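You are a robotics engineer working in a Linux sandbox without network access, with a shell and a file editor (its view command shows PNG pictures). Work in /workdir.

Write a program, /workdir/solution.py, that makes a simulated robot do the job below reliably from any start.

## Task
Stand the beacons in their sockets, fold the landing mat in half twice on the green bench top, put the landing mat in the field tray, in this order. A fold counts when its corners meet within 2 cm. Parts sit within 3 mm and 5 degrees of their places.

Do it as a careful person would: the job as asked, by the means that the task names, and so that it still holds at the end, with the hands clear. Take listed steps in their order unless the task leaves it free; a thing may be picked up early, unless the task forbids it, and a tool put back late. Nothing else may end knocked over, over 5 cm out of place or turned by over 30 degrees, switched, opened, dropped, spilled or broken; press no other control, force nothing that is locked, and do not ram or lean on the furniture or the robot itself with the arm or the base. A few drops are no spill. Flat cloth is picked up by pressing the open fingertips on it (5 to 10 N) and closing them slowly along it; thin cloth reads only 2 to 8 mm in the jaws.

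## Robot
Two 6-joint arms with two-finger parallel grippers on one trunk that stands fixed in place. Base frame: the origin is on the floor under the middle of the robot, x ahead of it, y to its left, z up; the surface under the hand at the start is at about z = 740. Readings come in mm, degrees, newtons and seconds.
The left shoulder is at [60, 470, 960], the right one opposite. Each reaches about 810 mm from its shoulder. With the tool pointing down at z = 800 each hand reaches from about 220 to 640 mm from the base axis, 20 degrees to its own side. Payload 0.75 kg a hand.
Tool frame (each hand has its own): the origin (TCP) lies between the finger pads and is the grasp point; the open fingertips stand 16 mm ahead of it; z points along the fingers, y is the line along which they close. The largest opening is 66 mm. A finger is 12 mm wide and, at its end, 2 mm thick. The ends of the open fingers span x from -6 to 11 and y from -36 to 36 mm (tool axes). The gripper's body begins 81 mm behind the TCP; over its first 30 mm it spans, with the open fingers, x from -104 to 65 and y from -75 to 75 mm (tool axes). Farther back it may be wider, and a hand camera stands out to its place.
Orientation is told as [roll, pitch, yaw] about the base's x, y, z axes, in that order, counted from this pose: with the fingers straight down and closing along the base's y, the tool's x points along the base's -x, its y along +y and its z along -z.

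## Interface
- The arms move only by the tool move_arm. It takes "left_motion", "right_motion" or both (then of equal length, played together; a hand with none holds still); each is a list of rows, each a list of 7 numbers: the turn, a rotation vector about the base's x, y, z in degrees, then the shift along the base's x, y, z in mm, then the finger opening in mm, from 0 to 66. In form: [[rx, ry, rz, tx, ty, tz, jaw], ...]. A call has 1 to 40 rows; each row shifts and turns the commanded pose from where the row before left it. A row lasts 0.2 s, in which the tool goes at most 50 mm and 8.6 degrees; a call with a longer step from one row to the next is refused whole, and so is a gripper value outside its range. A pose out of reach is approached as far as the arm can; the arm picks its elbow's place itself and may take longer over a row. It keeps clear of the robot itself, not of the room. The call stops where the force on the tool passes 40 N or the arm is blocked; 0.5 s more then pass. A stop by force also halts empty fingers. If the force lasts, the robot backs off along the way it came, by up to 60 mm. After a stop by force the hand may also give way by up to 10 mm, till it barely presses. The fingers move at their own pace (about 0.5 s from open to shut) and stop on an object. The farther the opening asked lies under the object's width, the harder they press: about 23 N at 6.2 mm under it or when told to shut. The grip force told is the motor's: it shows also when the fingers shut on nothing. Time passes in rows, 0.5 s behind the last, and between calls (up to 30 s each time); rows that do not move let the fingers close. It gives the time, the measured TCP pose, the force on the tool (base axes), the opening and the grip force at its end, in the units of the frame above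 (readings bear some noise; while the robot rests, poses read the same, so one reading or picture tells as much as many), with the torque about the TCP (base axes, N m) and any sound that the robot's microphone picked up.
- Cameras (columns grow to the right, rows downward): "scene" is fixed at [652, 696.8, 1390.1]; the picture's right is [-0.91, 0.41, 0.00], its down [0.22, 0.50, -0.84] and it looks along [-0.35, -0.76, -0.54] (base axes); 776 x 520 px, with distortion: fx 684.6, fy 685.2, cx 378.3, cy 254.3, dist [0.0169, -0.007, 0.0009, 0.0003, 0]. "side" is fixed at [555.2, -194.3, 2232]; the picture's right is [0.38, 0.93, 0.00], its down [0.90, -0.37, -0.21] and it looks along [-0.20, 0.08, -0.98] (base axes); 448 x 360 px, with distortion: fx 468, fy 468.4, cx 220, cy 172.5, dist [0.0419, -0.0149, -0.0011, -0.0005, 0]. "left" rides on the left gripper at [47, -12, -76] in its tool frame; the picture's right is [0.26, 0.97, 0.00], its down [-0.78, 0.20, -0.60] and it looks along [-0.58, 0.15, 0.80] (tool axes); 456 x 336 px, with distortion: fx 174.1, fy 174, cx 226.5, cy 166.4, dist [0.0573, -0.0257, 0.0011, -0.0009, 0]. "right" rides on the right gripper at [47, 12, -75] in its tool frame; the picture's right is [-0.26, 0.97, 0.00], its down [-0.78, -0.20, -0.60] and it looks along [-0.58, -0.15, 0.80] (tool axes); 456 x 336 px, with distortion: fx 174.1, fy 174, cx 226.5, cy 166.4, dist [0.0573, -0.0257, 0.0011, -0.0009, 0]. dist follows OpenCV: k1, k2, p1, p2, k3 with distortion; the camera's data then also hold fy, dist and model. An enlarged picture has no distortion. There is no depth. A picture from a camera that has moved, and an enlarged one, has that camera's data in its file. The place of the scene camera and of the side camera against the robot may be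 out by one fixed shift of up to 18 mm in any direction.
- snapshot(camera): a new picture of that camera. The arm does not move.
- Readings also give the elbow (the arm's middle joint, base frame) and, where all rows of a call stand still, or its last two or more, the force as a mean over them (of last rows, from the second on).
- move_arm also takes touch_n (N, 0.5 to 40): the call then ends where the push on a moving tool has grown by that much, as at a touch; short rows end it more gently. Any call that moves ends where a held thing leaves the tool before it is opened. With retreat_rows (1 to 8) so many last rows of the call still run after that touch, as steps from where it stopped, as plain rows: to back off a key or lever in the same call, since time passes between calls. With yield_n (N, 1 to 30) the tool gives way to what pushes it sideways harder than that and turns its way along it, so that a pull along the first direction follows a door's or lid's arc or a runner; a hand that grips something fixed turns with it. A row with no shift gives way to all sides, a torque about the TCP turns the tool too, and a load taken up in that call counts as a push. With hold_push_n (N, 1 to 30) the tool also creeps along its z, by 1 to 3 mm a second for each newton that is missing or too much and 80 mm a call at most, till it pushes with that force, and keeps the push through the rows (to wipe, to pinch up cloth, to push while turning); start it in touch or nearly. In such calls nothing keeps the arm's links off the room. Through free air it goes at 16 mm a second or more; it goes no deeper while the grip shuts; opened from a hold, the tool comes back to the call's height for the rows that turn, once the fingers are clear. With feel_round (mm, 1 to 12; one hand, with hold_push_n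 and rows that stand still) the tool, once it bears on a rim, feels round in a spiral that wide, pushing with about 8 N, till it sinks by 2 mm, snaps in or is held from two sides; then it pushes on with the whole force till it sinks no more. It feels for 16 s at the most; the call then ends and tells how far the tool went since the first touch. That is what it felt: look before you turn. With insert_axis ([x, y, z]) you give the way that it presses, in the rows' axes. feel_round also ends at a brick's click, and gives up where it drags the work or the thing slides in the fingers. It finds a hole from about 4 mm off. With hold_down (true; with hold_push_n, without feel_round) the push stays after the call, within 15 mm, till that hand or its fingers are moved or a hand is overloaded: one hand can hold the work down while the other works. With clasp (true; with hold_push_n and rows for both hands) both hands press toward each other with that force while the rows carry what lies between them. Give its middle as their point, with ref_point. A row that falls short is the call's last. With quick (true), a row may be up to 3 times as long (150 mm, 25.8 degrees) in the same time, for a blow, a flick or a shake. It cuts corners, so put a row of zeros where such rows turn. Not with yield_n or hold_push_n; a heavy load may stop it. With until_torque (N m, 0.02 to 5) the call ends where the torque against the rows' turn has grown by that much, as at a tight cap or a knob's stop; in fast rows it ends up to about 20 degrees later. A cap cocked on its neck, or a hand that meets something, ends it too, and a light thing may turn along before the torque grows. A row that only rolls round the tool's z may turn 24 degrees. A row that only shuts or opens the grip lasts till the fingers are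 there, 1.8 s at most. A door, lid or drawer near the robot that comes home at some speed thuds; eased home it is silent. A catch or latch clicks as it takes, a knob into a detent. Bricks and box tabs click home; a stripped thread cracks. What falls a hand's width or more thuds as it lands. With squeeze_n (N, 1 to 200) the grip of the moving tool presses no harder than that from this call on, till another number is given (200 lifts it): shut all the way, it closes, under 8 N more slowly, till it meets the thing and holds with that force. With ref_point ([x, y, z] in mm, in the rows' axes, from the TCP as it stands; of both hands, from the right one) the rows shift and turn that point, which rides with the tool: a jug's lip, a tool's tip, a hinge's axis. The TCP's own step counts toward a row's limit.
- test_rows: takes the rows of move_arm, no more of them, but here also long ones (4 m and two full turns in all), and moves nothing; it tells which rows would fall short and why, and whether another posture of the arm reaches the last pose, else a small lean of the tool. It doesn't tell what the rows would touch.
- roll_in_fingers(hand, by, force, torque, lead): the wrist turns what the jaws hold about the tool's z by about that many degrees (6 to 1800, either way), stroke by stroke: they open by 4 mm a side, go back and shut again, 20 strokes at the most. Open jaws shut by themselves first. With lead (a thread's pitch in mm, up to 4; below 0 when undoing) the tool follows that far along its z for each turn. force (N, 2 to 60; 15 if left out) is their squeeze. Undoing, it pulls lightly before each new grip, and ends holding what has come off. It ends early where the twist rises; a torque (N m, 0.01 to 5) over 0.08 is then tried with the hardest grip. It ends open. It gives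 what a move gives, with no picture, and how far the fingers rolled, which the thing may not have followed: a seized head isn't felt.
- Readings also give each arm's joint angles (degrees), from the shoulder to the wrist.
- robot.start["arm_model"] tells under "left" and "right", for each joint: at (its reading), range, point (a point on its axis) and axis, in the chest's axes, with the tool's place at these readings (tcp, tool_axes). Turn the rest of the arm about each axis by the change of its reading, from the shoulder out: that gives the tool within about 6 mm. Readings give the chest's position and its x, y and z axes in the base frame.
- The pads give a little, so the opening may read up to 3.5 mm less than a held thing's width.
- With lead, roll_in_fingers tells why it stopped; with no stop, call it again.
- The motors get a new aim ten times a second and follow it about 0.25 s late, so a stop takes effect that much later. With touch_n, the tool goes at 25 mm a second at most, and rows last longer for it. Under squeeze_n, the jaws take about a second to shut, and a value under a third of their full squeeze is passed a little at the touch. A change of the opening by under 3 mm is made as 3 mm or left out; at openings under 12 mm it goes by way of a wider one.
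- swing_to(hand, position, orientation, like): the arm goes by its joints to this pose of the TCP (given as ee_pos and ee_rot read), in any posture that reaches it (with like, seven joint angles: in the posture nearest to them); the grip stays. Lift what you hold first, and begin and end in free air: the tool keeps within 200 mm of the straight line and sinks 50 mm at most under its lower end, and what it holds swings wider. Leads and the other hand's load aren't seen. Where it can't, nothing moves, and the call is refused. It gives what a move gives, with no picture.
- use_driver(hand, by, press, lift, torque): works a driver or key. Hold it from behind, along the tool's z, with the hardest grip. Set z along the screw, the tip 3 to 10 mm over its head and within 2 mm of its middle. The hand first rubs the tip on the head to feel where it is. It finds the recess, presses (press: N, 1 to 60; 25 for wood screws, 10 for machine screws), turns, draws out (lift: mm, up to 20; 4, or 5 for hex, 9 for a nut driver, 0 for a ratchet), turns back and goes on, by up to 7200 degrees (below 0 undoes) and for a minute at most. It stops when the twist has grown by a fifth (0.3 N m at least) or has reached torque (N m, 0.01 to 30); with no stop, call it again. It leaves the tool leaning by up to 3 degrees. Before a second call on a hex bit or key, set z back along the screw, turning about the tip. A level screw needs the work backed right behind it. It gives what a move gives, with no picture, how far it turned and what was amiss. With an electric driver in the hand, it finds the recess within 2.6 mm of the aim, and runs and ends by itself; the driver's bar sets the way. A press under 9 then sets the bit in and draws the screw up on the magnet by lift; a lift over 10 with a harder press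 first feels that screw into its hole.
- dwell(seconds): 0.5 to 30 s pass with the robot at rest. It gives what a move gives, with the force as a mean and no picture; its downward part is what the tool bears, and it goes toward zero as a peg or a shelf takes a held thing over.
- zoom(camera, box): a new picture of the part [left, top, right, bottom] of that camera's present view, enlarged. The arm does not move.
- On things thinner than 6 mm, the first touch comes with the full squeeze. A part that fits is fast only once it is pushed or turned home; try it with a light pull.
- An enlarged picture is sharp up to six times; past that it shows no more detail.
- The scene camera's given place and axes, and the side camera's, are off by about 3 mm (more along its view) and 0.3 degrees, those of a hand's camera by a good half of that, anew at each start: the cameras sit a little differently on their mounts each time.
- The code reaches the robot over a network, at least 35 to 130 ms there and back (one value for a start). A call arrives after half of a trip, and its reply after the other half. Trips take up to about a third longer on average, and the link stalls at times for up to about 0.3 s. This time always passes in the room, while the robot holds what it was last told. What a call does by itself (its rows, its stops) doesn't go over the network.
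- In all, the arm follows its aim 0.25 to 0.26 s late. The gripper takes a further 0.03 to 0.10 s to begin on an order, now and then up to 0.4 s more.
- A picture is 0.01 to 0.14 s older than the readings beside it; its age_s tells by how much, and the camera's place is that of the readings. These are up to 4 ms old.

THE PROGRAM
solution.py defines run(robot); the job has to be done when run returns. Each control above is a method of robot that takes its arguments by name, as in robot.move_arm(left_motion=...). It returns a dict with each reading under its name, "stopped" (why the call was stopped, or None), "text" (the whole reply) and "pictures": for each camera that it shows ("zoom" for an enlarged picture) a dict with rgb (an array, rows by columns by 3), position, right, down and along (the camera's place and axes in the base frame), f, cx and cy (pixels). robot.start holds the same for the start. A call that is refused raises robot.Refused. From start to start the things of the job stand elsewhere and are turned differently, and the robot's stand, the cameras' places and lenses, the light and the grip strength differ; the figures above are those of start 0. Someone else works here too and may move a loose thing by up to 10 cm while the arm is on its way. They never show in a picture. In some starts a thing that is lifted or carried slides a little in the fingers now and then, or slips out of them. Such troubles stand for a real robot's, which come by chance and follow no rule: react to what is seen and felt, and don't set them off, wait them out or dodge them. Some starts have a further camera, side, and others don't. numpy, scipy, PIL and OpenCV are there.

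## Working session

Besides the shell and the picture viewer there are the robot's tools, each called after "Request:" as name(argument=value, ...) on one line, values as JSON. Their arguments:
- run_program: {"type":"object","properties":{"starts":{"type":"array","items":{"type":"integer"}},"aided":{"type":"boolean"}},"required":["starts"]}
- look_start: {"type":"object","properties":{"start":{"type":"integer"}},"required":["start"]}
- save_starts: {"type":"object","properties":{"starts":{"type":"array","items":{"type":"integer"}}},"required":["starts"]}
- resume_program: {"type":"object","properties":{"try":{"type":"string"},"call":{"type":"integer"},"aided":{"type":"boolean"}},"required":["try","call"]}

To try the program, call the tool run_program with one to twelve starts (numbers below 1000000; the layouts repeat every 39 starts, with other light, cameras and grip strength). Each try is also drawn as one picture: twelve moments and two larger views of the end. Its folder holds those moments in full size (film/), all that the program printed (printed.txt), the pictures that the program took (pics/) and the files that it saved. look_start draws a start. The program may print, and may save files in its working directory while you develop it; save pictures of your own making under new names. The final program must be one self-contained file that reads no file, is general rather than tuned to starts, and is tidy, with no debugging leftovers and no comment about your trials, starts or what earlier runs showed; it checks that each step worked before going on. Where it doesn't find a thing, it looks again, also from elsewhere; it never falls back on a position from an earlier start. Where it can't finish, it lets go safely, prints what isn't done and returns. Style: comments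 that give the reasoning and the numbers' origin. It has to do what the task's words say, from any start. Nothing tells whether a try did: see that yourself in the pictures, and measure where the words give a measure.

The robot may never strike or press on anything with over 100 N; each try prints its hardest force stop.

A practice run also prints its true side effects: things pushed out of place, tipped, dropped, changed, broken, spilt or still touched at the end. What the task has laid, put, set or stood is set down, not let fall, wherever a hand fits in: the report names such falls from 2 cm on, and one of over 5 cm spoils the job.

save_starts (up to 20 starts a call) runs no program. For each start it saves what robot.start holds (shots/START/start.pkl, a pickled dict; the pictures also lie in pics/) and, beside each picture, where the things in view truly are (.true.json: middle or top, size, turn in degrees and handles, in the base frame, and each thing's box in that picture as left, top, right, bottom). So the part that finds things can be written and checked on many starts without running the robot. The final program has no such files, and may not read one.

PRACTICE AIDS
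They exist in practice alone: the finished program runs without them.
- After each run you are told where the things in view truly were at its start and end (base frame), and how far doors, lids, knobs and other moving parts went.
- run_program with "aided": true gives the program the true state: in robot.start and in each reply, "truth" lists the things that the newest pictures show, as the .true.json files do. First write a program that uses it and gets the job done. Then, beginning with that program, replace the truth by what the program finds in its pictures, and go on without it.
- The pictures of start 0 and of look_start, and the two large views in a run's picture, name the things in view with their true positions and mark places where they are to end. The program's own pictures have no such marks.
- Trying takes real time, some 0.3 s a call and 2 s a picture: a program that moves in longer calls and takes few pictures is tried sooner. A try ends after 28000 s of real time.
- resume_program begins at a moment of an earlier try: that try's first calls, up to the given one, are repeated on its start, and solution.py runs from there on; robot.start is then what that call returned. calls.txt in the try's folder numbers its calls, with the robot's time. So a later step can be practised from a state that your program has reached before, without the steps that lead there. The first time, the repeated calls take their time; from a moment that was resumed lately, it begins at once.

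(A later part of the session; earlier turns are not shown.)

```bash
cd /workdir && cat src/20_vision.py src/25_mat.py src/35_room.py
```

```text
# ---------------------------------------------------------------- pictures

GREEN, ORANGE, YELLOW, AMBER = range(4)   # bench, mat, sockets, beacon domes


class View:
    """A picture with its camera. `blind` marks pixels that show the robot itself."""

    def __init__(self, picture, name=""):
        self.name = name
        self.rgb = np.asarray(picture["rgb"])
        self.eye = np.array(picture["position"], float)
        self.axes = np.array([picture["right"], picture["down"], picture["along"]], float)
        self.f = np.array([picture["f"], picture.get("fy", picture["f"])], float)
        self.centre = np.array([picture["cx"], picture["cy"]], float)
        self.dist = np.array(picture.get("dist", np.zeros(5)), float)
        self.size = np.array(self.rgb.shape[1::-1])
        self.blind = np.zeros(self.rgb.shape[:2], bool)

    def correct(self, R, shift, pivot):
        """Turn the camera about `pivot` and shift it."""
        self.eye = pivot + shift + R @ (self.eye - pivot)
        self.axes = self.axes @ R.T

    def project(self, points):
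        q = (np.asarray(points, float) - self.eye) @ self.axes.T
        x, y = (q[..., k] / np.maximum(q[..., 2], 1e-3) for k in (0, 1))
        k1, k2, p1, p2, k3 = self.dist
        r = np.minimum(x * x + y * y, 3.0)    # the lens model folds back outside the picture
        gain = 1 + r * (k1 + r * (k2 + r * k3))
        uv = np.stack([x * gain + 2 * p1 * x * y + p2 * (r + 2 * x * x),
                       y * gain + p1 * (r + 2 * y * y) + 2 * p2 * x * y], -1) * self.f + self.centre
        return np.where((q[..., 2:] > 5) & (np.abs(x) + np.abs(y) < 6)[..., None], uv, -1e4)

    def rays(self, uv):
        K = np.array([[self.f[0], 0, self.centre[0]], [0, self.f[1], self.centre[1]], [0, 0, 1]])
        flat = cv2.undistortPoints(np.array(uv, float).reshape(-1, 1, 2), K, self.dist).reshape(-1, 2)
        return np.c_[flat, np.ones(len(flat))] @ self.axes

    def on_plane(self, uv, z=BENCH):
        d = self.rays(uv)
        return self.eye + d * ((z - self.eye[2]) / np.minimum(d[:, 2], -1e-3))[:, None]

    def inside(self, uv, margin=2):
        return ((uv >= margin) & (uv <= self.size - 1 - margin)).all(-1)

    def sees(self, points):
        uv = self.project(points)
        return self.inside(uv) & (self.sample(self.blind, uv) == 0)

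    @staticmethod
    def sample(image, uv):
        uv = np.asarray(uv, np.float32)
        grid = uv.reshape(len(uv), -1, 2)
        got = cv2.remap(np.asarray(image, np.float32), grid[..., 0], grid[..., 1], cv2.INTER_LINEAR,
                        borderMode=cv2.BORDER_REPLICATE)
        return got.reshape(uv.shape[:-1] + image.shape[2:])

    @cached_property
    def smooth(self):
        return balanced(cv2.GaussianBlur(self.rgb.astype(np.float32), (0, 0), 0.8))

    @cached_property
    def masks(self):
        return colour_masks(self.smooth)

    @cached_property
    def levels(self):
        """For each colour a measure that is linear in the pixel, so its steepest step is the edge."""
        r, g, b = np.moveaxis(self.smooth, 2, 0)
        return [2 * g - r - b, r - g, (r + g) / 2 - b, r - b]

    def edges_along(self, colour, uv, normal, reach):
        """From each pixel, the distance along its normal to the nearest place where the colour
        ends (nan where there is none within reach)."""
        t = np.arange(-reach - 3, reach + 4.0)
        line = uv[:, None] + normal[:, None] * t[:, None]
        level, there = self.sample(self.levels[colour], line), self.sample(self.masks[colour], line) > 0.5
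        bad = (self.sample(self.blind, line) > 0) | ~self.inside(line, 1)
        step = level[:, :-2] - level[:, 2:]
        before, here, after = step[:, 1:-3], step[:, 2:-2], step[:, 3:-1]
        ok = ((here >= before) & (here > after) & (here > np.maximum(0.2 * level[:, :-6], 4))
              & (there[:, :-6] | there[:, 1:-5]) & ~(there[:, 5:-1] & there[:, 6:]) & ~bad[:, :-6] & ~bad[:, 6:])
        offset = t[3:-3] + 0.5 * (before - after) / np.minimum(before + after - 2 * here, -1e-6)
        best = np.where(ok, np.abs(offset), np.inf).argmin(1)
        rows = np.arange(len(uv))
        return np.where(ok[rows, best], offset[rows, best], np.nan)


def log_ratios(rgb):
    """u = log(green / red) and v = log(green / blue), which brightness leaves alone, and the brightness."""
    r, g, b = np.moveaxis(np.asarray(rgb, np.float32) + 8, -1, 0)
    return np.log(g / r), np.log(g / b), np.maximum(r, g)


def balanced(rgb):
    """The picture without its camera's colour cast. A cast moves all colours along u + v = 0, and
    the bench, at (0.30, 0.14) in neutral light, shows by how much."""
    u, v, top = log_ratios(rgb[::4, ::4])
    bench = (u + v > 0.27) & (u > 0) & (v > -0.2) & (v < 0.5) & (top > 42)
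    cast = np.median((u - v)[bench]) / 2 - 0.08 if bench.mean() > 0.03 else 0.0
    return rgb * np.exp([cast, 0.0, -cast], dtype=np.float32)


def colour_masks(rgb):
    """Colour classes: the bench lies at u + v = 0.44, the mat at (-0.75, 0.65), the domes at
    u = -0.44 and the sockets at u = -0.2, both with v over 0.7."""
    u, v, top = log_ratios(rgb)
    return [(u + v > 0.27) & (u > 0.08) & (v > -0.1) & (v < 0.4) & (top > 42),
            (u < -0.42) & (v > 0.25) & (v < -1.45 * u) & (top > 75),
            (u > -0.33) & (u < 0) & (v > 0.5) & (top > 55),
            (u <= -0.29) & (v > 0.5) & (v > -1.55 * u) & (top > 48)]


def finger_shadow(view, pose, opening):
    """Pixels of a hand's picture that its own fingers cover: hulls of the tapering fingers, with
    a margin for the camera's mount."""
    mask = np.zeros(view.rgb.shape[:2], np.uint8)
    hull = np.array([(x, y, z) for xs, ys, z in (((-7, 8), (-1, 3), 17), ((-14, 19), (-1, 27), -45),
                                                 ((-14, 19), (-1, 27), -80)) for x in xs for y in ys], float)
    for sign in (-1, 1):
        points = (hull + [0, opening / 2, 0]) * [1, sign, 1]
        q = (points @ pose.R.T + pose.p - view.eye) @ view.axes.T
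        uv = q[:, :2] / np.maximum(q[:, 2:], 4) * view.f + view.centre
        cv2.fillConvexPoly(mask, cv2.convexHull(np.clip(uv, -5e3, 5e3).astype(np.int32)), 1)
    return cv2.dilate(mask, np.ones((9, 9), np.uint8)) > 0


def arm_shadow(view, balls):
    """Pixels whose sight of the bench the arms or the stand cut off (worked out on a coarse grid)."""
    w, h = view.size
    u, v = np.meshgrid(np.arange(2, w, 4.0), np.arange(2, h, 4.0))
    cut = hidden(view.eye, view.on_plane(np.c_[u.ravel(), v.ravel()]), balls).reshape(u.shape)
    return cv2.resize(cut.astype(np.uint8), (int(w), int(h)), interpolation=cv2.INTER_NEAREST) > 0


# A mark is a point on an edge where a colour ends: x, y, foot and top height of the wall that it
# belongs to (equal for flat edges), the normal (x, y) out of the colour, and the colour.

def edge_marks(view, colour, spacing=5.0):
    """Marks for the edges of a colour in a picture, taken to lie on the bench."""
    mask = cv2.morphologyEx(view.masks[colour].astype(np.uint8), cv2.MORPH_OPEN, np.ones((3, 3), np.uint8))
    rims = [c[:, 0].astype(float) for c in cv2.findContours(mask, cv2.RETR_LIST, cv2.CHAIN_APPROX_NONE)[0]
            if len(c) > 60]
    if not rims:
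        return np.zeros((0, 7))
    uv = np.vstack(rims)
    run = np.vstack([np.roll(c, -3, 0) - np.roll(c, 3, 0) for c in rims])
    straight = norm(run) > 5
    uv, normal = uv[straight], left_of(run[straight]) / norm(run[straight])[:, None]
    offset = view.edges_along(colour, uv, normal, 3)
    found = np.isfinite(offset)
    if not found.any():
        return np.zeros((0, 7))
    uv, normal = uv[found] + normal[found] * offset[found, None], normal[found]
    points = view.on_plane(uv, BENCH + 0.5)
    outward = left_of((view.on_plane(uv + left_of(normal), BENCH + 0.5) - points)[:, :2])
    outward *= np.sign((outward * (view.on_plane(uv + normal, BENCH + 0.5) - points)[:, :2]).sum(1))[:, None]
    marks = np.c_[points, points[:, 2], outward / np.maximum(norm(outward), 1e-9)[:, None], np.full(len(uv), colour)]
    return marks[np.unique(np.round(marks[:, :2] / spacing), axis=0, return_index=True)[1]]


def marks_in_picture(view, marks):
    """The marks' points as the camera sees them (a wall's foot where its face shows, else its
    top), their pixels, their normals in the picture and the pixels per mm across them."""
    outward = np.c_[marks[:, 4:6], np.zeros(len(marks))]
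    facing = ((view.eye[:2] - marks[:, :2]) * outward[:, :2]).sum(1) > 0
    points = np.c_[marks[:, :2], np.where(facing == (marks[:, 6] != GREEN), marks[:, 2], marks[:, 3])]
    uv = view.project(points)
    normal = left_of(view.project(points + np.cross(UP, outward)) - uv)
    normal /= np.maximum(norm(normal), 1e-9)[:, None]
    scale = (normal * (view.project(points + outward) - uv)).sum(1)
    return points, uv, normal * np.sign(scale)[:, None], np.abs(scale)


class Fit(NamedTuple):
    """A camera's correction (turn vector, shift), its standard errors, and which marks were in
    sight and which of those were met."""
    turn: np.ndarray
    shift: np.ndarray
    spread: np.ndarray
    in_sight: np.ndarray
    met: np.ndarray


def locate(view, marks, pivot, doubt, reaches=(30, 24, 16, 10, 6, 4, 4), slack=1.0, first=(0, 0, 0)):
    """The correction of a view's camera that lays the marks on the picture's edges. `doubt` holds
    the prior errors of the turn and of the shift; `slack` is how far (mm) a good mark may be off."""
    view.masks, view.levels     # worked out once, before the view is copied
    start, x = copy.copy(view), np.r_[first, np.zeros(3)]
    prior = np.diag(1 / np.concatenate([np.broadcast_to(d, 3) for d in doubt])**2.0)
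    information = prior

    def moved(by):
        other = copy.copy(start)
        other.correct(turn(by[:3]), by[3:], pivot)
        return other

    for reach in reaches:
        points, uv, normal, scale = marks_in_picture(moved(x), marks)
        in_sight = view.inside(uv, 4) & (view.sample(view.blind, uv) == 0)
        offset = np.full(len(marks), np.nan)
        for colour in np.unique(marks[in_sight, 6]).astype(int):
            some = in_sight & (marks[:, 6] == colour)
            offset[some] = view.edges_along(colour, uv[some], normal[some], reach)
        met = np.isfinite(offset)
        if met.sum() < 10:
            met[:] = False
            break
        points, normal, goal = points[met], normal[met], (uv + normal * offset[:, None])[met]
        noise = np.hypot(0.5, slack * scale[met])
        for _ in range(4):
            now = moved(x).project(points)
            miss = ((goal - now) * normal).sum(1)
            J = np.stack([((moved(x + d).project(points) - now) * normal).sum(1) / 0.05 for d in 0.05 * np.eye(6)], 1)
            # Geman-McClure weights drop raised cloth and wrong matches; neighbouring marks err
            # alike, so each counts as a tenth of a measurement.
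            weight = 0.1 / noise**2 / (1 + (miss / np.maximum(noise, reach / 6))**2)**2
            information = J.T @ (J * weight[:, None]) + prior
            x = x + np.linalg.solve(information, J.T @ (weight * miss) - prior @ x)
        met[met] = np.abs(miss) < 2 * noise
    return Fit(x[:3], x[3:], np.sqrt(np.diag(np.linalg.inv(information))), in_sight, met)


class Plan:
    """The bench seen from straight above at 1 mm a pixel, pieced together from views; the first
    view that shows a place paints it."""

    def __init__(self, views, low, high, z=BENCH + 1):
        self.low = np.floor(low)
        x, y = np.meshgrid(*(np.arange(a, b) for a, b in zip(self.low, high)))
        points = np.dstack([x, y, np.full(x.shape, z)])
        self.rgb, self.known = np.zeros(points.shape, np.float32), np.zeros(x.shape, bool)
        for view in views:
            uv = view.project(points)
            new = view.inside(uv) & (view.sample(view.blind, uv) == 0) & ~self.known
            self.rgb[new] = view.sample(view.smooth, uv)[new]
            self.known |= new
        self.masks = [mask & self.known for mask in colour_masks(self.rgb)]

    def at(self, image, xy):
        return View.sample(image, np.asarray(xy) - self.low)


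def disc(radius):
    return cv2.getStructuringElement(cv2.MORPH_ELLIPSE, (2 * radius + 1, 2 * radius + 1))


def morph(mask, operation, radius):
    return cv2.morphologyEx(mask.astype(np.uint8), operation, disc(radius)) > 0


# ---------------------------------------------------------------- the mat in a plan

MAT = 360.0      # the mat's side and the width of its dark hem, measured in enlarged pictures
HEM = 8.0


class Corner(NamedTuple):
    """A corner of the mat's outline: its tip and the directions of its two edges. Seen from the
    tip, `port` is the edge on the left."""
    tip: np.ndarray
    port: np.ndarray
    starboard: np.ndarray

    @property
    def inward(self):
        return unit(self.port + self.starboard)


class Mat:
    """The mat's outline in a plan: the largest orange patch with its print and its hem."""

    def __init__(self, plan):
        self.plan = plan
        self.outline = None
        count, labels, stats, _ = cv2.connectedComponentsWithStats(
            morph(morph(plan.masks[ORANGE], cv2.MORPH_OPEN, 1), cv2.MORPH_CLOSE, 12).astype(np.uint8))
        if count < 2 or stats[1:, cv2.CC_STAT_AREA].max() < 4000:
            return
        cloth = labels == 1 + stats[1:, cv2.CC_STAT_AREA].argmax()
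        # At a square corner the hem reaches 1.4 times its width beyond the orange.
        hem = morph(cloth, cv2.MORPH_DILATE, int(1.5 * HEM) + 2) & ~plan.masks[GREEN] & ~plan.masks[AMBER] & plan.known
        rim = max(cv2.findContours(morph(cloth | hem, cv2.MORPH_OPEN, 1).astype(np.uint8), cv2.RETR_EXTERNAL,
                                   cv2.CHAIN_APPROX_NONE)[0], key=cv2.contourArea)
        if cv2.contourArea(rim, True) < 0:
            rim = rim[::-1]
        self.mask = cv2.fillPoly(np.zeros(cloth.shape, np.uint8), [rim], 1) > 0
        self.outline = rim[:, 0] + plan.low     # counterclockwise
        self.area = float(self.mask.sum())
        self.middle = np.argwhere(self.mask).mean(0)[::-1] + plan.low
        self.whole = not (morph(self.mask, cv2.MORPH_DILATE, 4) & ~plan.known).any()

    def corners(self):
        """The four corners of the largest quadrilateral in the outline, counterclockwise."""
        hull = np.sort(cv2.convexHull(self.outline.astype(np.float32), returnPoints=False)[:, 0])
        points = self.outline[hull]
        best, picked = -1.0, None
        for i in range(len(points)):
            for j in range(i + 2, len(points)):
                height = (points - points[i]) @ left_of(points[j] - points[i])
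                if np.ptp(height) > best:
                    best, picked = np.ptp(height), (i, j, height.argmin(), height.argmax())
        return [self.corner_at(hull[k]) for k in sorted(picked)]

    def corner_at(self, index):
        n = len(self.outline)
        tip = self.outline[index]
        edges = []
        for sense in (-1, 1):
            run = self.outline[(index + sense * np.arange(1, 70)) % n]
            run = run[(norm(run - tip) > 6) & (norm(run - tip) < 50)]
            edges.append(unit(run.mean(0) - tip) if len(run) else unit(self.middle - tip))
        return Corner(tip.astype(float), *edges)


# ---------------------------------------------------------------- what lies where

def box(low, high, z=BENCH):
    return np.array([(x, y, z) for x in (low[0], high[0]) for y in (low[1], high[1])], float)


class Room:
    """What the cameras last showed of the bench, the tray, the beacons and the mat."""

    def __init__(self, rig):
        self.rig = rig
        self.main = next(iter(rig.fixed))
        self.bench = self.cloth = np.zeros((0, 7))
        self.tray, self.beacons = None, []

    @property
    def marks(self):
        return np.vstack([self.bench, self.cloth] + ([self.tray.marks()] if self.tray else []))

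    def survey(self):
        rig = self.rig
        rig.park()
        whole = rig.fixed_view(self.main)
        self.bench = bench_marks(whole)
        self.cloth = edge_marks(whole, ORANGE, 9.0)
        for name in rig.fixed:
            if name != self.main:
                other = rig.fixed_view(name)
                rig.fixed_fits[name] = locate(other, self.marks, other.eye, (0.5, 15.0), (20, 12, 8, 5, 4))
                other.correct(turn(rig.fixed_fits[name].turn), rig.fixed_fits[name].shift, other.eye)  #DEV
                log_fit(rig, name, other, self.marks, rig.fixed_fits[name])  #DEV
        self.look_at_tray()

    def views_of(self, low, high, marks):
        """Pictures of a part of the bench, one after another for as long as more are asked for:
        from the fixed cameras, then from the right hand held high over it."""
        for name in self.rig.fixed:
            yield self.rig.fixed_view(name, box(low, high))
        for y in (-480.0, -250.0):
            self.rig.go({"right": Pose(np.array([340.0, y, 1040.0]), tool_axes(0, -15))}, step=48.0)
            yield self.rig.hand_view("right", marks)[0]

    def look_at_tray(self):
        low, high = (150, -800), (600, -150)
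        for view in self.views_of(low, high, np.vstack([self.bench, self.cloth])):
            tray = find_tray(view, low, high)
            if tray and view.name in self.rig.fixed:
                view = self.rig.fixed_view(view.name, box(tray.middle - 200, tray.middle + 160))
            tray = tray and fit_tray(view, tray)
            if tray:
                self.tray = tray
                say('tray', view.name, rnd(tray.origin, 1), rnd(heading_of(tray.ahead), 1))  #DEV
                return
        raise Trouble("the field tray was not found")

    def look_at_beacons(self):
        self.beacons = []
        for view in self.views_of((170, -800), (800, 100), self.marks):
            for foot in find_domes(view):
                if all(norm(foot - other) > 30 for other in self.beacons):
                    fitted = fit_dome(view, foot + 4 * UP * self.tray.covers(foot), 0.5)
                    self.beacons.append(foot if fitted is None else fitted)
            if len(self.beacons) >= 3:
                break
        say('beacons', rnd(self.beacons))  #DEV

    def free_spot(self, near):
        """The place on bare bench, 55 mm from everything, that is nearest to `near`."""
        low, high = near - 200, near + 200
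        plan = Plan([self.rig.fixed_view(name, box(low, high)) for name in self.rig.fixed], low, high)
        spots = np.argwhere(morph(plan.masks[GREEN] | ~plan.known, cv2.MORPH_ERODE, 55))[:, ::-1] + plan.low
        spots = spots[(spots[:, 0] > 280) & ~self.tray.covers(spots, 55)]
        return at_height(spots[norm(spots - near).argmin()] if len(spots) else near, BENCH)

    def look_at_mat(self, low=(150, -250), high=(800, 600)):
        views = [self.rig.fixed_view(name, box(low, high)) for name in self.rig.fixed]
        self.cloth = edge_marks(views[0], ORANGE, 9.0)
        mat = Mat(Plan(views, low, high))
        if mat.outline is not None: save_plan('mat', mat.plan, [mat.outline], [c.tip for c in mat.corners()]); say('mat', rnd([c.tip for c in mat.corners()]), 'area %.2f' % (mat.area / MAT**2), mat.whole)  #DEV
        return mat
```

```bash
cd /workdir && cat src/50_pinch.py dev/h.py dev/e14.py dev/e15.py build.py
```

```text
# ---------------------------------------------------------------- taking hold of cloth

PINCH_JAWS = 46.0      # narrower pinches only push the cloth together; wider ones crease more of it
OUTSIDE = 4.0          # the outer finger stands on the bench, this far off the edge
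INSET = 13.0           # from a corner along its edge: the whole 12 mm finger stays on the cloth
CLOTH = 0.9            # held cloth reads 1.1 to 2.2 mm, empty jaws read 0
OUTWARD = {"left": 1, "right": -1}


class Hold(NamedTuple):
    """A pinch across an edge: a point on the edge, the direction into the cloth, and the hand's stance."""
    edge: np.ndarray
    inward: np.ndarray
    heading: float
    lean: float = 0.0
    jaws: float = PINCH_JAWS

    def pose(self, height=0.0):
        middle = self.edge + (self.jaws / 2 - OUTSIDE) * self.inward
        return tips_at(at_height(middle, BENCH + 1 + height), tool_axes(self.heading, self.lean))

    def within_reach(self, side):
        """The same pinch with the least lean that lets the arm get there."""
        return min((self._replace(lean=lean) for lean in range(-40, 46, 5)),
                   key=lambda hold: abs(hold.lean) + 20 * max(0, 18 - reach_to_spare(side, hold.pose())))


def squeeze(rig, room, side, hold, refine, push=10, to=0.0):
    """Come down on an edge, press and close to the opening `to`. `refine` may better the hold
    from the hand's picture. Returns the hold as it was taken."""
    over = lambda height: {side: hold.pose(height)}
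    rig.lift([side], max(0.0, BENCH + 70 - rig.tips(side)[2]))
    rig.go(over(80), step=48.0, jaws={side: hold.jaws}, squeeze_n=20)
    hold = refine(rig.hand_view(side, room.marks)[0], hold)
    rig.go(over(40))
    rig.go(over(22))
    rig.hand_view(side, room.marks)
    # Both fingertips must land together, so the closing line has to be level within a degree.
    for height in (16, 12, 9):
        rig.go(over(height))
    # The soft arm needs some 25 mm of creep to cross the gap and build up the push.
    rig.hold_still([side], 13, hold_push_n=push, hold_down=True, insert_axis=DOWN)
    say('  DOWN', side, 'off', rnd(hold.pose().R.T @ (rig.pose(side).p - hold.pose().p), 1), 'level %.1f' % np.degrees(rig.pose(side).R[2, 1]))  #DEV
    rig.play({side: [(np.zeros(3), np.zeros(3), to)] * 2}, hold_push_n=push, insert_axis=DOWN)
    return hold


def pinch(rig, room, side, hold, refine, push=10):
    """Pinch an edge and ease off the bench; returns the hold and where the fingertips closed, or
    None if they are empty."""
    hold = squeeze(rig, room, side, hold, refine, push)
    tips = rig.tips(side)
    if rig.readings[side + "_finger_force"] < 12:      # the gripper stopped at the first touch
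        rig.play({side: [(np.zeros(3), np.zeros(3), jaw) for jaw in (3.5, 0)]})
    rig.lift([side], 22, 11.0)
    say('PINCH', side, rig.opening(side), 'g', rig.readings[side + "_finger_force"])  #DEV
    return (hold, tips[:2]) if rig.opening(side) > CLOTH else None
Z3 = np.zeros(3)
K = dict(zip(SIDES, (1, -1)))
LAY = {0: [235, 317], 1: [301, 219], 2: [263, 219], 3: [249, 216], 4: [242, 228], 5: [283, 242], 6: [208, 274], 7: [300, 297], 8: [257, 231], 9: [269, 239], 10: [345, 335], 11: [281, 293], 12: [201, 255], 13: [211, 231], 14: [307, 235], 15: [272, 247], 16: [251, 296], 17: [324, 262], 18: [315, 384], 19: [282, 221], 20: [311, 267], 21: [257, 369], 22: [222, 349], 23: [212, 223], 24: [341, 282], 25: [266, 253], 26: [334, 302], 27: [250, 227], 28: [202, 240], 29: [334, 375], 30: [252, 274], 31: [259, 214], 32: [218, 221], 33: [268, 329], 34: [344, 340], 35: [261, 271], 36: [222, 293], 37: [350, 337], 38: [238, 198]}
def which(robot):
    t = robot.start['truth']; t = t['things'] if isinstance(t, dict) else t
    c = np.array([m for m in t if m['name'] == 'landing mat'][0]['own_corners'])[0, :2]
    return min(LAY, key=lambda k: norm(c - LAY[k]))
def corner_near(view, guess, radius=60):
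    mat = Mat(Plan([view], guess.tip - 120, guess.tip + 120))
    if mat.outline is None: return guess
    near = norm(mat.outline - guess.tip) < radius
    if not near.any(): return guess
    c = mat.corner_at(int(np.where(near, -mat.outline @ guess.inward, -1e9).argmax()))
    save_plan('corner', mat.plan, [mat.outline, [c.tip + 40 * c.port, c.tip, c.tip + 40 * c.starboard]], [guess.tip])
    say('  corner d%d' % DEV['n'], rnd(c.tip), 'was', rnd(guess.tip), 'angle', rnd(np.degrees(np.arccos(c.port @ c.starboard))))
    return c
def corner_hold(side, c):
    k = K[side]; hi = heading_of(c.inward)
    return Hold(c.tip + INSET * way(hi - 45 * k), way(hi + 45 * k), hi - 45 * k).within_reach(side)
def edge_near(view, hold):
    plan = Plan([view], hold.edge - 110, hold.edge + 110); mat = Mat(plan)
    if mat.outline is None: return hold
    d = mat.outline - hold.edge
    ok = (np.abs(d @ left_of(hold.inward)) < 9) & (np.abs(d @ hold.inward) < 25) & (plan.at(morph(plan.known, cv2.MORPH_ERODE, 3), mat.outline) > 0.5)
    save_plan('edge', plan, [mat.outline], [hold.edge])
    if ok.sum() < 8: return hold
    off = np.percentile(d[ok] @ hold.inward, 20); say('  edge d%d off %.1f' % (DEV['n'], off))
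    return hold._replace(edge=hold.edge + off * hold.inward)
def shots(rig, tag, low, high, hands=(), marks=None, **extra):
    views = [rig.fixed_view(n, box(low, high)) for n in rig.fixed] + [rig.hand_view(s, marks)[0] for s in hands]
    keep(tag, rig, views, **extra); return views
def near_corners(mat):
    cs = sorted(mat.corners(), key=lambda c: c.tip[0])[:2]; cs.sort(key=lambda c: -c.tip[1])
    return dict(zip(SIDES, cs))
def square(tip, inward): return Corner(np.array(tip[:2], float), way(heading_of(inward) + 45), way(heading_of(inward) - 45))
def holding(rig):
    lost = [s for s in SIDES if rig.opening(s) < 0.9]
    if lost: raise Trouble('lost ' + str(lost))
def run(robot):
    try: job(robot)
    except Trouble as t: say('GAVE UP', t); print('GAVE UP', t)

def predrag(rig, room, mat):
    corners = near_corners(mat)
    need = {s: 8 - stand_clearance(corner_hold(s, corners[s]).pose()) for s in SIDES}
    if max(need.values()) < 0: return False
    far = sorted(sorted(mat.corners(), key=lambda c: c.tip[0])[2:], key=lambda c: -c.tip[1])
    point = far[0].tip + 85 * unit(far[1].tip - far[0].tip) + 26 * unit(corners['left'].tip - far[0].tip)
    d = unit(sum(max(need[s], 0) * unit(point - corners[s].tip) for s in SIDES))
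    point = at_height(point, BENCH + 1); end = point + at_height(d * (max(need.values()) + 22) / d[0], 0); side = 'left'
    pose = tips_at(point, reaching(side, end, tool_axes(heading_of(point - SHOULDER[side]))).R)
    rig.go({side: pose.shifted(100 * UP)}, step=48.0, jaws={side: 14}); rig.hand_view(side, room.marks)
    rig.go({side: pose.shifted(45 * UP)}); rig.go({side: pose.shifted(16 * UP)})
    rig.hold_still([side], 10, hold_push_n=4, insert_axis=DOWN)
    rig.go({side: rig.pose(side).shifted(end - point)}, step=10.0, hold_push_n=4, insert_axis=DOWN)
    rig.lift([side], 85, 30.0)
    say('PREDRAG', rnd(list(need.values())), rnd(point), rnd(end))
    return True
def fold_over(rig, room, corners, offsets, axes, longest, flop, width, tag, truth):
    def over(d, h):
        a, b = (corners[s].tip for s in SIDES); along = unit(a - b)
        back = left_of(along) * np.sign(left_of(along) @ corners['left'].inward + left_of(along) @ corners['right'].inward)
        extra = max(0.0, norm(a - b) - offsets['left'] - offsets['right'] - longest) / 2
        return {s: reaching(s, at_height(corners[s].tip - K[s] * (offsets[s] + extra) * along + (d + flop) * back, BENCH + h), axes(s, along), tag == 'F2' and s == 'right') for s in SIDES}
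    def path(pts, **kw):
        rig.follow({s: [over(*p)[s] for p in pts] for s in SIDES}, **kw); holding(rig)
    r = width - 14; arc = lambda a: (width - flop - r * np.cos(np.radians(a)), r * np.sin(np.radians(a)))
    for pts in ([arc(100), arc(80)], [arc(50)]):
        path(pts, step=25)
        views = {s: rig.hand_view(s, room.marks)[0] for s in SIDES}
        keep(tag + 'look', rig, list(views.values()), guess={s: tuple(corners[s]) for s in SIDES})
        for s in SIDES:
            c = corner_near(views[s], corners[s], 45); t = truth(s)
            say('AIM', tag, s, 'seen-true', rnd(c.tip - t) if t is not None else None)
            corners[s] = square(c.tip if t is None or norm(c.tip - t) < 10 else t, corners[s].inward)
    path([arc(28), (5, 30)], step=18); path([(0, 16)]); rig.settle(over(0, 8), within=2.5, degrees=2, tries=2); holding(rig)
    keep(tag + 'before', rig, [rig.hand_view(s)[0] for s in SIDES])
    tips = np.array([rig.tips(s) for s in SIDES]) - [0, 0, 740]; say(tag + 'BEFORE', rnd(own()), 'tips', rnd(tips), 'aim', rnd([corners[s].tip for s in SIDES]), 'off', rnd(list(offsets.values())))
    rig.set_jaws(dict.fromkeys(SIDES, 16))
    rig.lift(SIDES, 80, 20.0)
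    keep(tag + 'above', rig, [rig.hand_view(s)[0] for s in SIDES])
    rig.park()
    return tips
def opened(): return [m for m in DEV['truth'] if m['name'] == 'landing mat'][0]['lies_open']
def report(tag):
    t = own(); say(tag, rnd(t - [*t[:, :2].mean(0), 0]), 'at', rnd(t[:, :2].mean(0)), 'spread', rnd(spread(t)), 'flat', rnd(spread(t[:, :2])), 'open', opened())
STARTS = [38, 13, 18, 12, 0, 4, 5, 10, 29, 31, 21, 9]
def job(robot):
    n = STARTS.index(which(robot)); DEV['quiet'] = True
    XH, wiggle = (620, 520, 620)[n % 3], n % 3 == 2
    inset2, jaws2, push2 = (20, 14)[n // 6], (46, 60)[n % 2], (10, 17)[n // 2 % 2]
    say('VAR', XH, wiggle, inset2, jaws2, push2)
    rig = Rig(robot); room = Room(rig); room.survey(); set_frame(room, room.look_at_mat())
    Beacons(rig, room).run(); say('BEACONS done', rig.readings['clock'])
    rig.park(); mat = room.look_at_mat()
    for _ in range(3):
        if not predrag(rig, room, mat): break
        rig.park(); mat = room.look_at_mat()
    corners = near_corners(mat); got = {}; offsets = {}
    for s in ('right', 'left'):
        def refine(view, hold):
            corners[s] = corner_near(view, corners[s]); return corner_hold(s, corners[s])
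        for attempt in range(3):
            got[s] = pinch(rig, room, s, corner_hold(s, corners[s]), refine)
            if got[s]: break
        else: raise Trouble('P1')
        offsets[s] = (got[s][1] - corners[s].tip) @ way(got[s][0].heading)
        room.cloth = room.cloth[norm(room.cloth[:, :2] - corners[s].tip) > 220]
    room.cloth = room.cloth[:0]
    yc = 80; longest = MAT - sum(offsets.values()) - 3
    def both(x, h, slack=0, dy=0): return {s: reaching(s, np.array([x, yc + dy + k * (longest - slack) / 2, BENCH + h]), tool_axes(-90 * k)) for s, k in K.items()}
    def path(pts, **kw): rig.follow({s: [both(*p)[s] for p in pts] for s in SIDES}, **kw); holding(rig)
    rig.go({s: rig.pose(s).shifted([30, 0, 130]) for s in SIDES}, step=30)
    path([(420, 300, 20), (480, 385, 10), (XH, 380)], step=30); rig.hold_still(SIDES, 6)
    rig.fixed_view('side', box((200, -200), (400, 300))); t = own(); say('HANG', rnd(t), rnd(norm(t[2] - t[3])))
    path([(XH - 15, 312), (XH - 165, 160)], step=30)
    rig.fixed_view('side', box((200, -200), (400, 300))); t = own(); say('TOUCH', rnd(t[2:]), rnd(norm(t[2] - t[3])))
    xs = np.linspace(XH - 165, 240, 7)[1:]
    path([(x, 145, 0, 16 * (-1)**j * wiggle * (j < 5)) for j, x in enumerate(xs)], step=25)
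    shots(rig, 'laid', (350, -160), (560, 320), SIDES, room.marks); t = own()
    say('LAID', rnd(t[2:]), 'spacing', rnd(norm(t[2] - t[3])))
    corners = {'left': square(t[3], [-1, -1]), 'right': square(t[2], [-1, 1])}
    tips = fold_over(rig, room, corners, offsets, lambda s, along: tool_axes(heading_of(-K[s] * along)), longest, 12, 161, 'F1', lambda s: own()[3 if s == 'left' else 2, :2])
    mat = room.look_at_mat((200, -200), (600, 340)); shots(rig, 'fold1', (270, -130), (520, 290)); t = own()
    say('FOLD1', rnd(t), 'err', rnd(t[0] - t[3]), rnd(t[1] - t[2]), 'rel tips', rnd(t[:2] - tips), 'open', opened())
    # fold 2
    cs = sorted(mat.corners(), key=lambda c: c.tip[1]); right, left = (sorted(c, key=lambda c: c.tip[0]) for c in (cs[:2], cs[2:]))
    inward = unit(left[0].tip + left[1].tip - right[0].tip - right[1].tip); across = -left_of(inward); hd = heading_of(across)
    stack = (min(t[1, :2] @ across, t[2, :2] @ across) - inset2) * across + min(t[1, :2] @ inward, t[2, :2] @ inward) * inward
    for lean in range(14, 46, 2):
        holds = {'left': Hold(right[0].tip + (INSET + 1) * across, inward, hd, lean), 'right': Hold(stack, inward, hd, -max(0, lean - 28) / 2, jaws2)}
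        gap = gap_between(holds['left'].pose(), holds['right'].pose())
        if gap > 24 and reach_to_spare('left', holds['left'].pose()) > 15: break
    say('F2 holds', rnd([h.edge for h in holds.values()]), lean, 'gap', rnd(gap), 'spare', rnd([reach_to_spare(s, holds[s].pose()) for s in SIDES]), 'stand', rnd(stand_clearance(holds['left'].pose())))
    got = {}
    for s in ('right', 'left'):
        rig.go({s: holds[s].pose(130).shifted([0, 110 * K[s], 0])}, step=48.0)
        def refine(view, hold): keep('P3' + s, rig, [view], hold=tuple(hold)); return edge_near(view, hold)
        for attempt in range(2):
            got[s] = pinch(rig, room, s, holds[s], refine, push2 if s == 'right' else 10)
            if got[s]: break
        else: raise Trouble('P3')
        room.cloth = room.cloth[room.cloth[:, 1] > 100]
    room.cloth = room.cloth[:0]; shots(rig, 'P3held', (380, -150), (520, -20), SIDES); say('P3 rel', rnd(own()[1:3] - rig.tips('right') + [0, 0, 740]))
    offsets = {'left': (got['left'][1] - right[0].tip) @ across, 'right': ((t[1, :2] + t[2, :2]) / 2 - got['right'][1]) @ across}
    longest = norm(got['left'][1] - got['right'][1])
    axes = lambda s, along: tool_axes(heading_of(-along), holds[s].lean)
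    def pair(y, h):
        x = max(got['left'][1][0], 295)
        return {s: reaching(s, np.array([x + (s == 'right') * longest, y, BENCH + h]), axes(s, np.array([-1.0, 0]))) for s in SIDES}
    def path2(pts, **kw): rig.follow({s: [pair(*p)[s] for p in pts] for s in SIDES}, **kw); holding(rig)
    y0 = got['left'][1][1]
    path2([(y0 - 10, 70), (-165, 150)], step=20); shots(rig, 'dragged', (260, -200), (520, 120), SIDES); say('DRAGGED', rnd(own()), 'rel', rnd(own()[1:3] - rig.tips('right') + [0, 0, 740]))
    t = own(); end = (t[0, :2] + t[3, :2]) / 2
    corners = {'right': square(end, [-1, -1]), 'left': square(end - [norm(left[0].tip - left[1].tip), 0], [1, -1])}
    tips = fold_over(rig, room, corners, offsets, axes, longest, 12, 152, 'F2', lambda s: (own()[0, :2] + own()[3, :2]) / 2 if s == 'right' else None)
    mat = room.look_at_mat((220, -220), (560, 180)); t = own(); c = t[:, :2].mean(0); shots(rig, 'fold2', c - [190, 190], c + 40)
    say('F2 rel tips', rnd(t[1:3] - tips[1])); report('FOLD2')
    if spread(t) > 75: raise Trouble('fold 2')
    cs = sorted(mat.corners(), key=lambda c: c.tip[1]); ex = unit(max(cs[:2], key=lambda c: c.tip[0]).tip - min(cs[:2], key=lambda c: c.tip[0]).tip); ex = way(np.clip(heading_of(ex), -15, 15)); ey = left_of(ex)
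    to = (12.0, 0.0, 12.0)[n // 4]
    for j in range(3):
        t = own()[:, :2]
        if spread(t) < 15: break
        out, other = (ex, ey) if np.ptp(t @ ex) > np.ptp(t @ ey) else (ey, ex)
        if n >= 8:
            i, k = max(itertools.combinations(range(4), 2), key=lambda p: norm(t[p[0]] - t[p[1]])); out = unit(t[i] - t[k]); out = out * np.sign(out @ (ex + ey)); other = left_of(out); other = other * np.sign(other @ (ex + ey))
        a, b = t @ out, t @ other
        heading = heading_of(other * np.sign(other @ way(-40)))
        hold = Hold(a.max() * out + (b.mean() - 7) * other, -out, heading, 0, float(np.clip(np.ptp(a) + OUTSIDE + 10, 26, 64))).within_reach('left')
        squeeze(rig, room, 'left', hold, lambda view, hold: keep('gather', rig, [view]) or hold, 10, to)
        o = rig.opening('left')
        if to == 0: rig.go({'left': rig.pose('left').shifted(4 * UP)}); rig.set_jaws({'left': 14})
        rig.lift(['left'], 70, 20.0); rig.park(); c = own()[:, :2].mean(0); shots(rig, 'gathered', c - [190, 190], c + 40)
        say('GATHER out', rnd(out, 1), 'jaws', rnd(hold.jaws), 'lean', hold.lean, 'to', to, 'o', o); report('  ->')
    if n % 2:
        t = own(); p = at_height(t[t[:, 2].argmax(), :2] - 5 * (ex + ey), BENCH); pose = reaching('left', p, tool_axes(-45))
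        rig.go({'left': pose.shifted(80 * UP)}, step=48.0, jaws={'left': 12}); rig.go({'left': pose.shifted(35 * UP)}); rig.hold_still(['left'], 16, hold_push_n=9, insert_axis=DOWN)
        rig.lift(['left'], 80, 20.0); rig.park(); shots(rig, 'pressed', c - [190, 190], c + 40); report('PRESSED')
    mat = room.look_at_mat((220, -220), (560, 180)); cs = sorted(mat.corners(), key=lambda c: c.tip[1]); spine, free = (np.mean([c.tip for c in some], 0) for some in (cs[:2], cs[2:]))
    inward = ey; hold = Hold(spine, inward, heading_of(ex)); depth = (free - spine) @ ey
    for attempt in range(2):
        if pinch(rig, room, 'right', hold._replace(jaws=(46, 58)[attempt]), edge_near): break
    else: raise Trouble('spine')
    room.cloth = room.cloth[:0]; room.look_at_tray(); tray = room.tray; side = left_of(tray.ahead); R = tool_axes(heading_of(tray.ahead))
    at = lambda along, h: {'right': tips_at(at_height(tray.middle + along * side, BENCH + h), R)}
    H = (45, 60)[n % 2]; reach = (depth - 38) / 2 + 12
    rig.follow({'right': [at(a, h)['right'] for a, h in ((215, H), (150, H), (0, H), (-reach + 15, 35))]}, step=15)
    rig.settle(at(-reach - 12, 14), within=3, degrees=2)
    say('CARRIED', rig.opening('right')); rig.set_jaws({'right': 20}); rig.lift(['right'], 80, 20.0)
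    rig.park(); shots(rig, 'end', tray.middle - 140, tray.middle + 140); report('END'); say('tray', rnd(tray.middle))
def job(robot):
    DEV['quiet'] = True
    rig = Rig(robot); room = Room(rig); room.survey()
    s = 'left'; lev = lambda: np.degrees(np.arcsin(rig.pose(s).R[2, 1]))
    tq = lambda: np.array(rig.readings[s + '_torque']) @ rig.pose(s).R[:, 0]
    for point, heading, lean in (((330, 320), -90, 0), ((520, 300), 0, 0), ((400, 310), -135, 20)):
        R0 = tool_axes(heading, lean); base = tips_at(at_height(point, BENCH), R0); ax = at_height(-way(heading), 0)
        rig.go({s: base.shifted(80 * UP)}, step=48.0, jaws={s: 46}); rig.hand_view(s, room.marks); rig.go({s: base.shifted(30 * UP)}); rig.hand_view(s, room.marks)
        for method, F, op in (('step', 7, 46), ('until', 7, 46)):
            for k in (1, -1):
                for h, tilt in ((26, 6), (20, 5), (14, 4), (11, 3.5)): rig.go({s: tips_at(at_height(point, BENCH + h), turn(k * tilt * ax) @ R0)}, jaws={s: op})
                rig.hold_still([s], 2); out = [lev()]; T = [tq()]; Fz = []
                rig.hold_still([s], 13, hold_push_n=F, insert_axis=DOWN); out.append(lev()); T.append(tq())
                try:
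                    if method == 'step':
                        for j in range(10):
                            rig.play({s: [(-k * 1.0 * ax, Z3, op)] + [(Z3, Z3, op)] * 2}, hold_push_n=F, insert_axis=DOWN, ref_point=list(map(float, rig.tips(s) - rig.pose(s).p))); out.append(lev()); T.append(tq()); Fz.append(rig.readings[s + '_force'][2])
                    else:
                        for j in range(2):
                            why = rig.play({s: [(-k * 0.4 * ax, Z3, op)] * 20}, hold_push_n=F, insert_axis=DOWN, until_torque=0.2); out.append(lev()); T.append(tq()); Fz.append(rig.readings[s + '_force'][2])
                            say('LEVEL   ', (why or '')[:150])
                            if not why: break
                except robot.Refused as e: say('REFUSED', e)
                say('LEVEL', heading, method, rnd(out, 1), 'T', rnd(np.array(T) * 100), 'Fz', rnd(Fz))
                rig.go({s: base.shifted(45 * UP)})
#!/usr/bin/env python3
"""build.py [final] [extra files]: joins src/ into solution.py"""
import sys, glob, re
final = 'final' in sys.argv
extra = [a for a in sys.argv[1:] if a.endswith('.py')]
out = ''
for f in sorted(glob.glob('/workdir/src/*.py')):
    if final and '_dev' in f: continue
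    out += open(f).read()
for f in extra: out += '\n\n' + open(f).read()
if final: out = ''.join(l for l in out.splitlines(True) if '#DEV' not in l)
dest = '/workdir/dev/lib.py' if 'lib' in sys.argv else '/workdir/solution.py'
open(dest, 'w').write(out); compile(out, dest, 'exec'); print(dest, len(out.splitlines()), 'lines')
```

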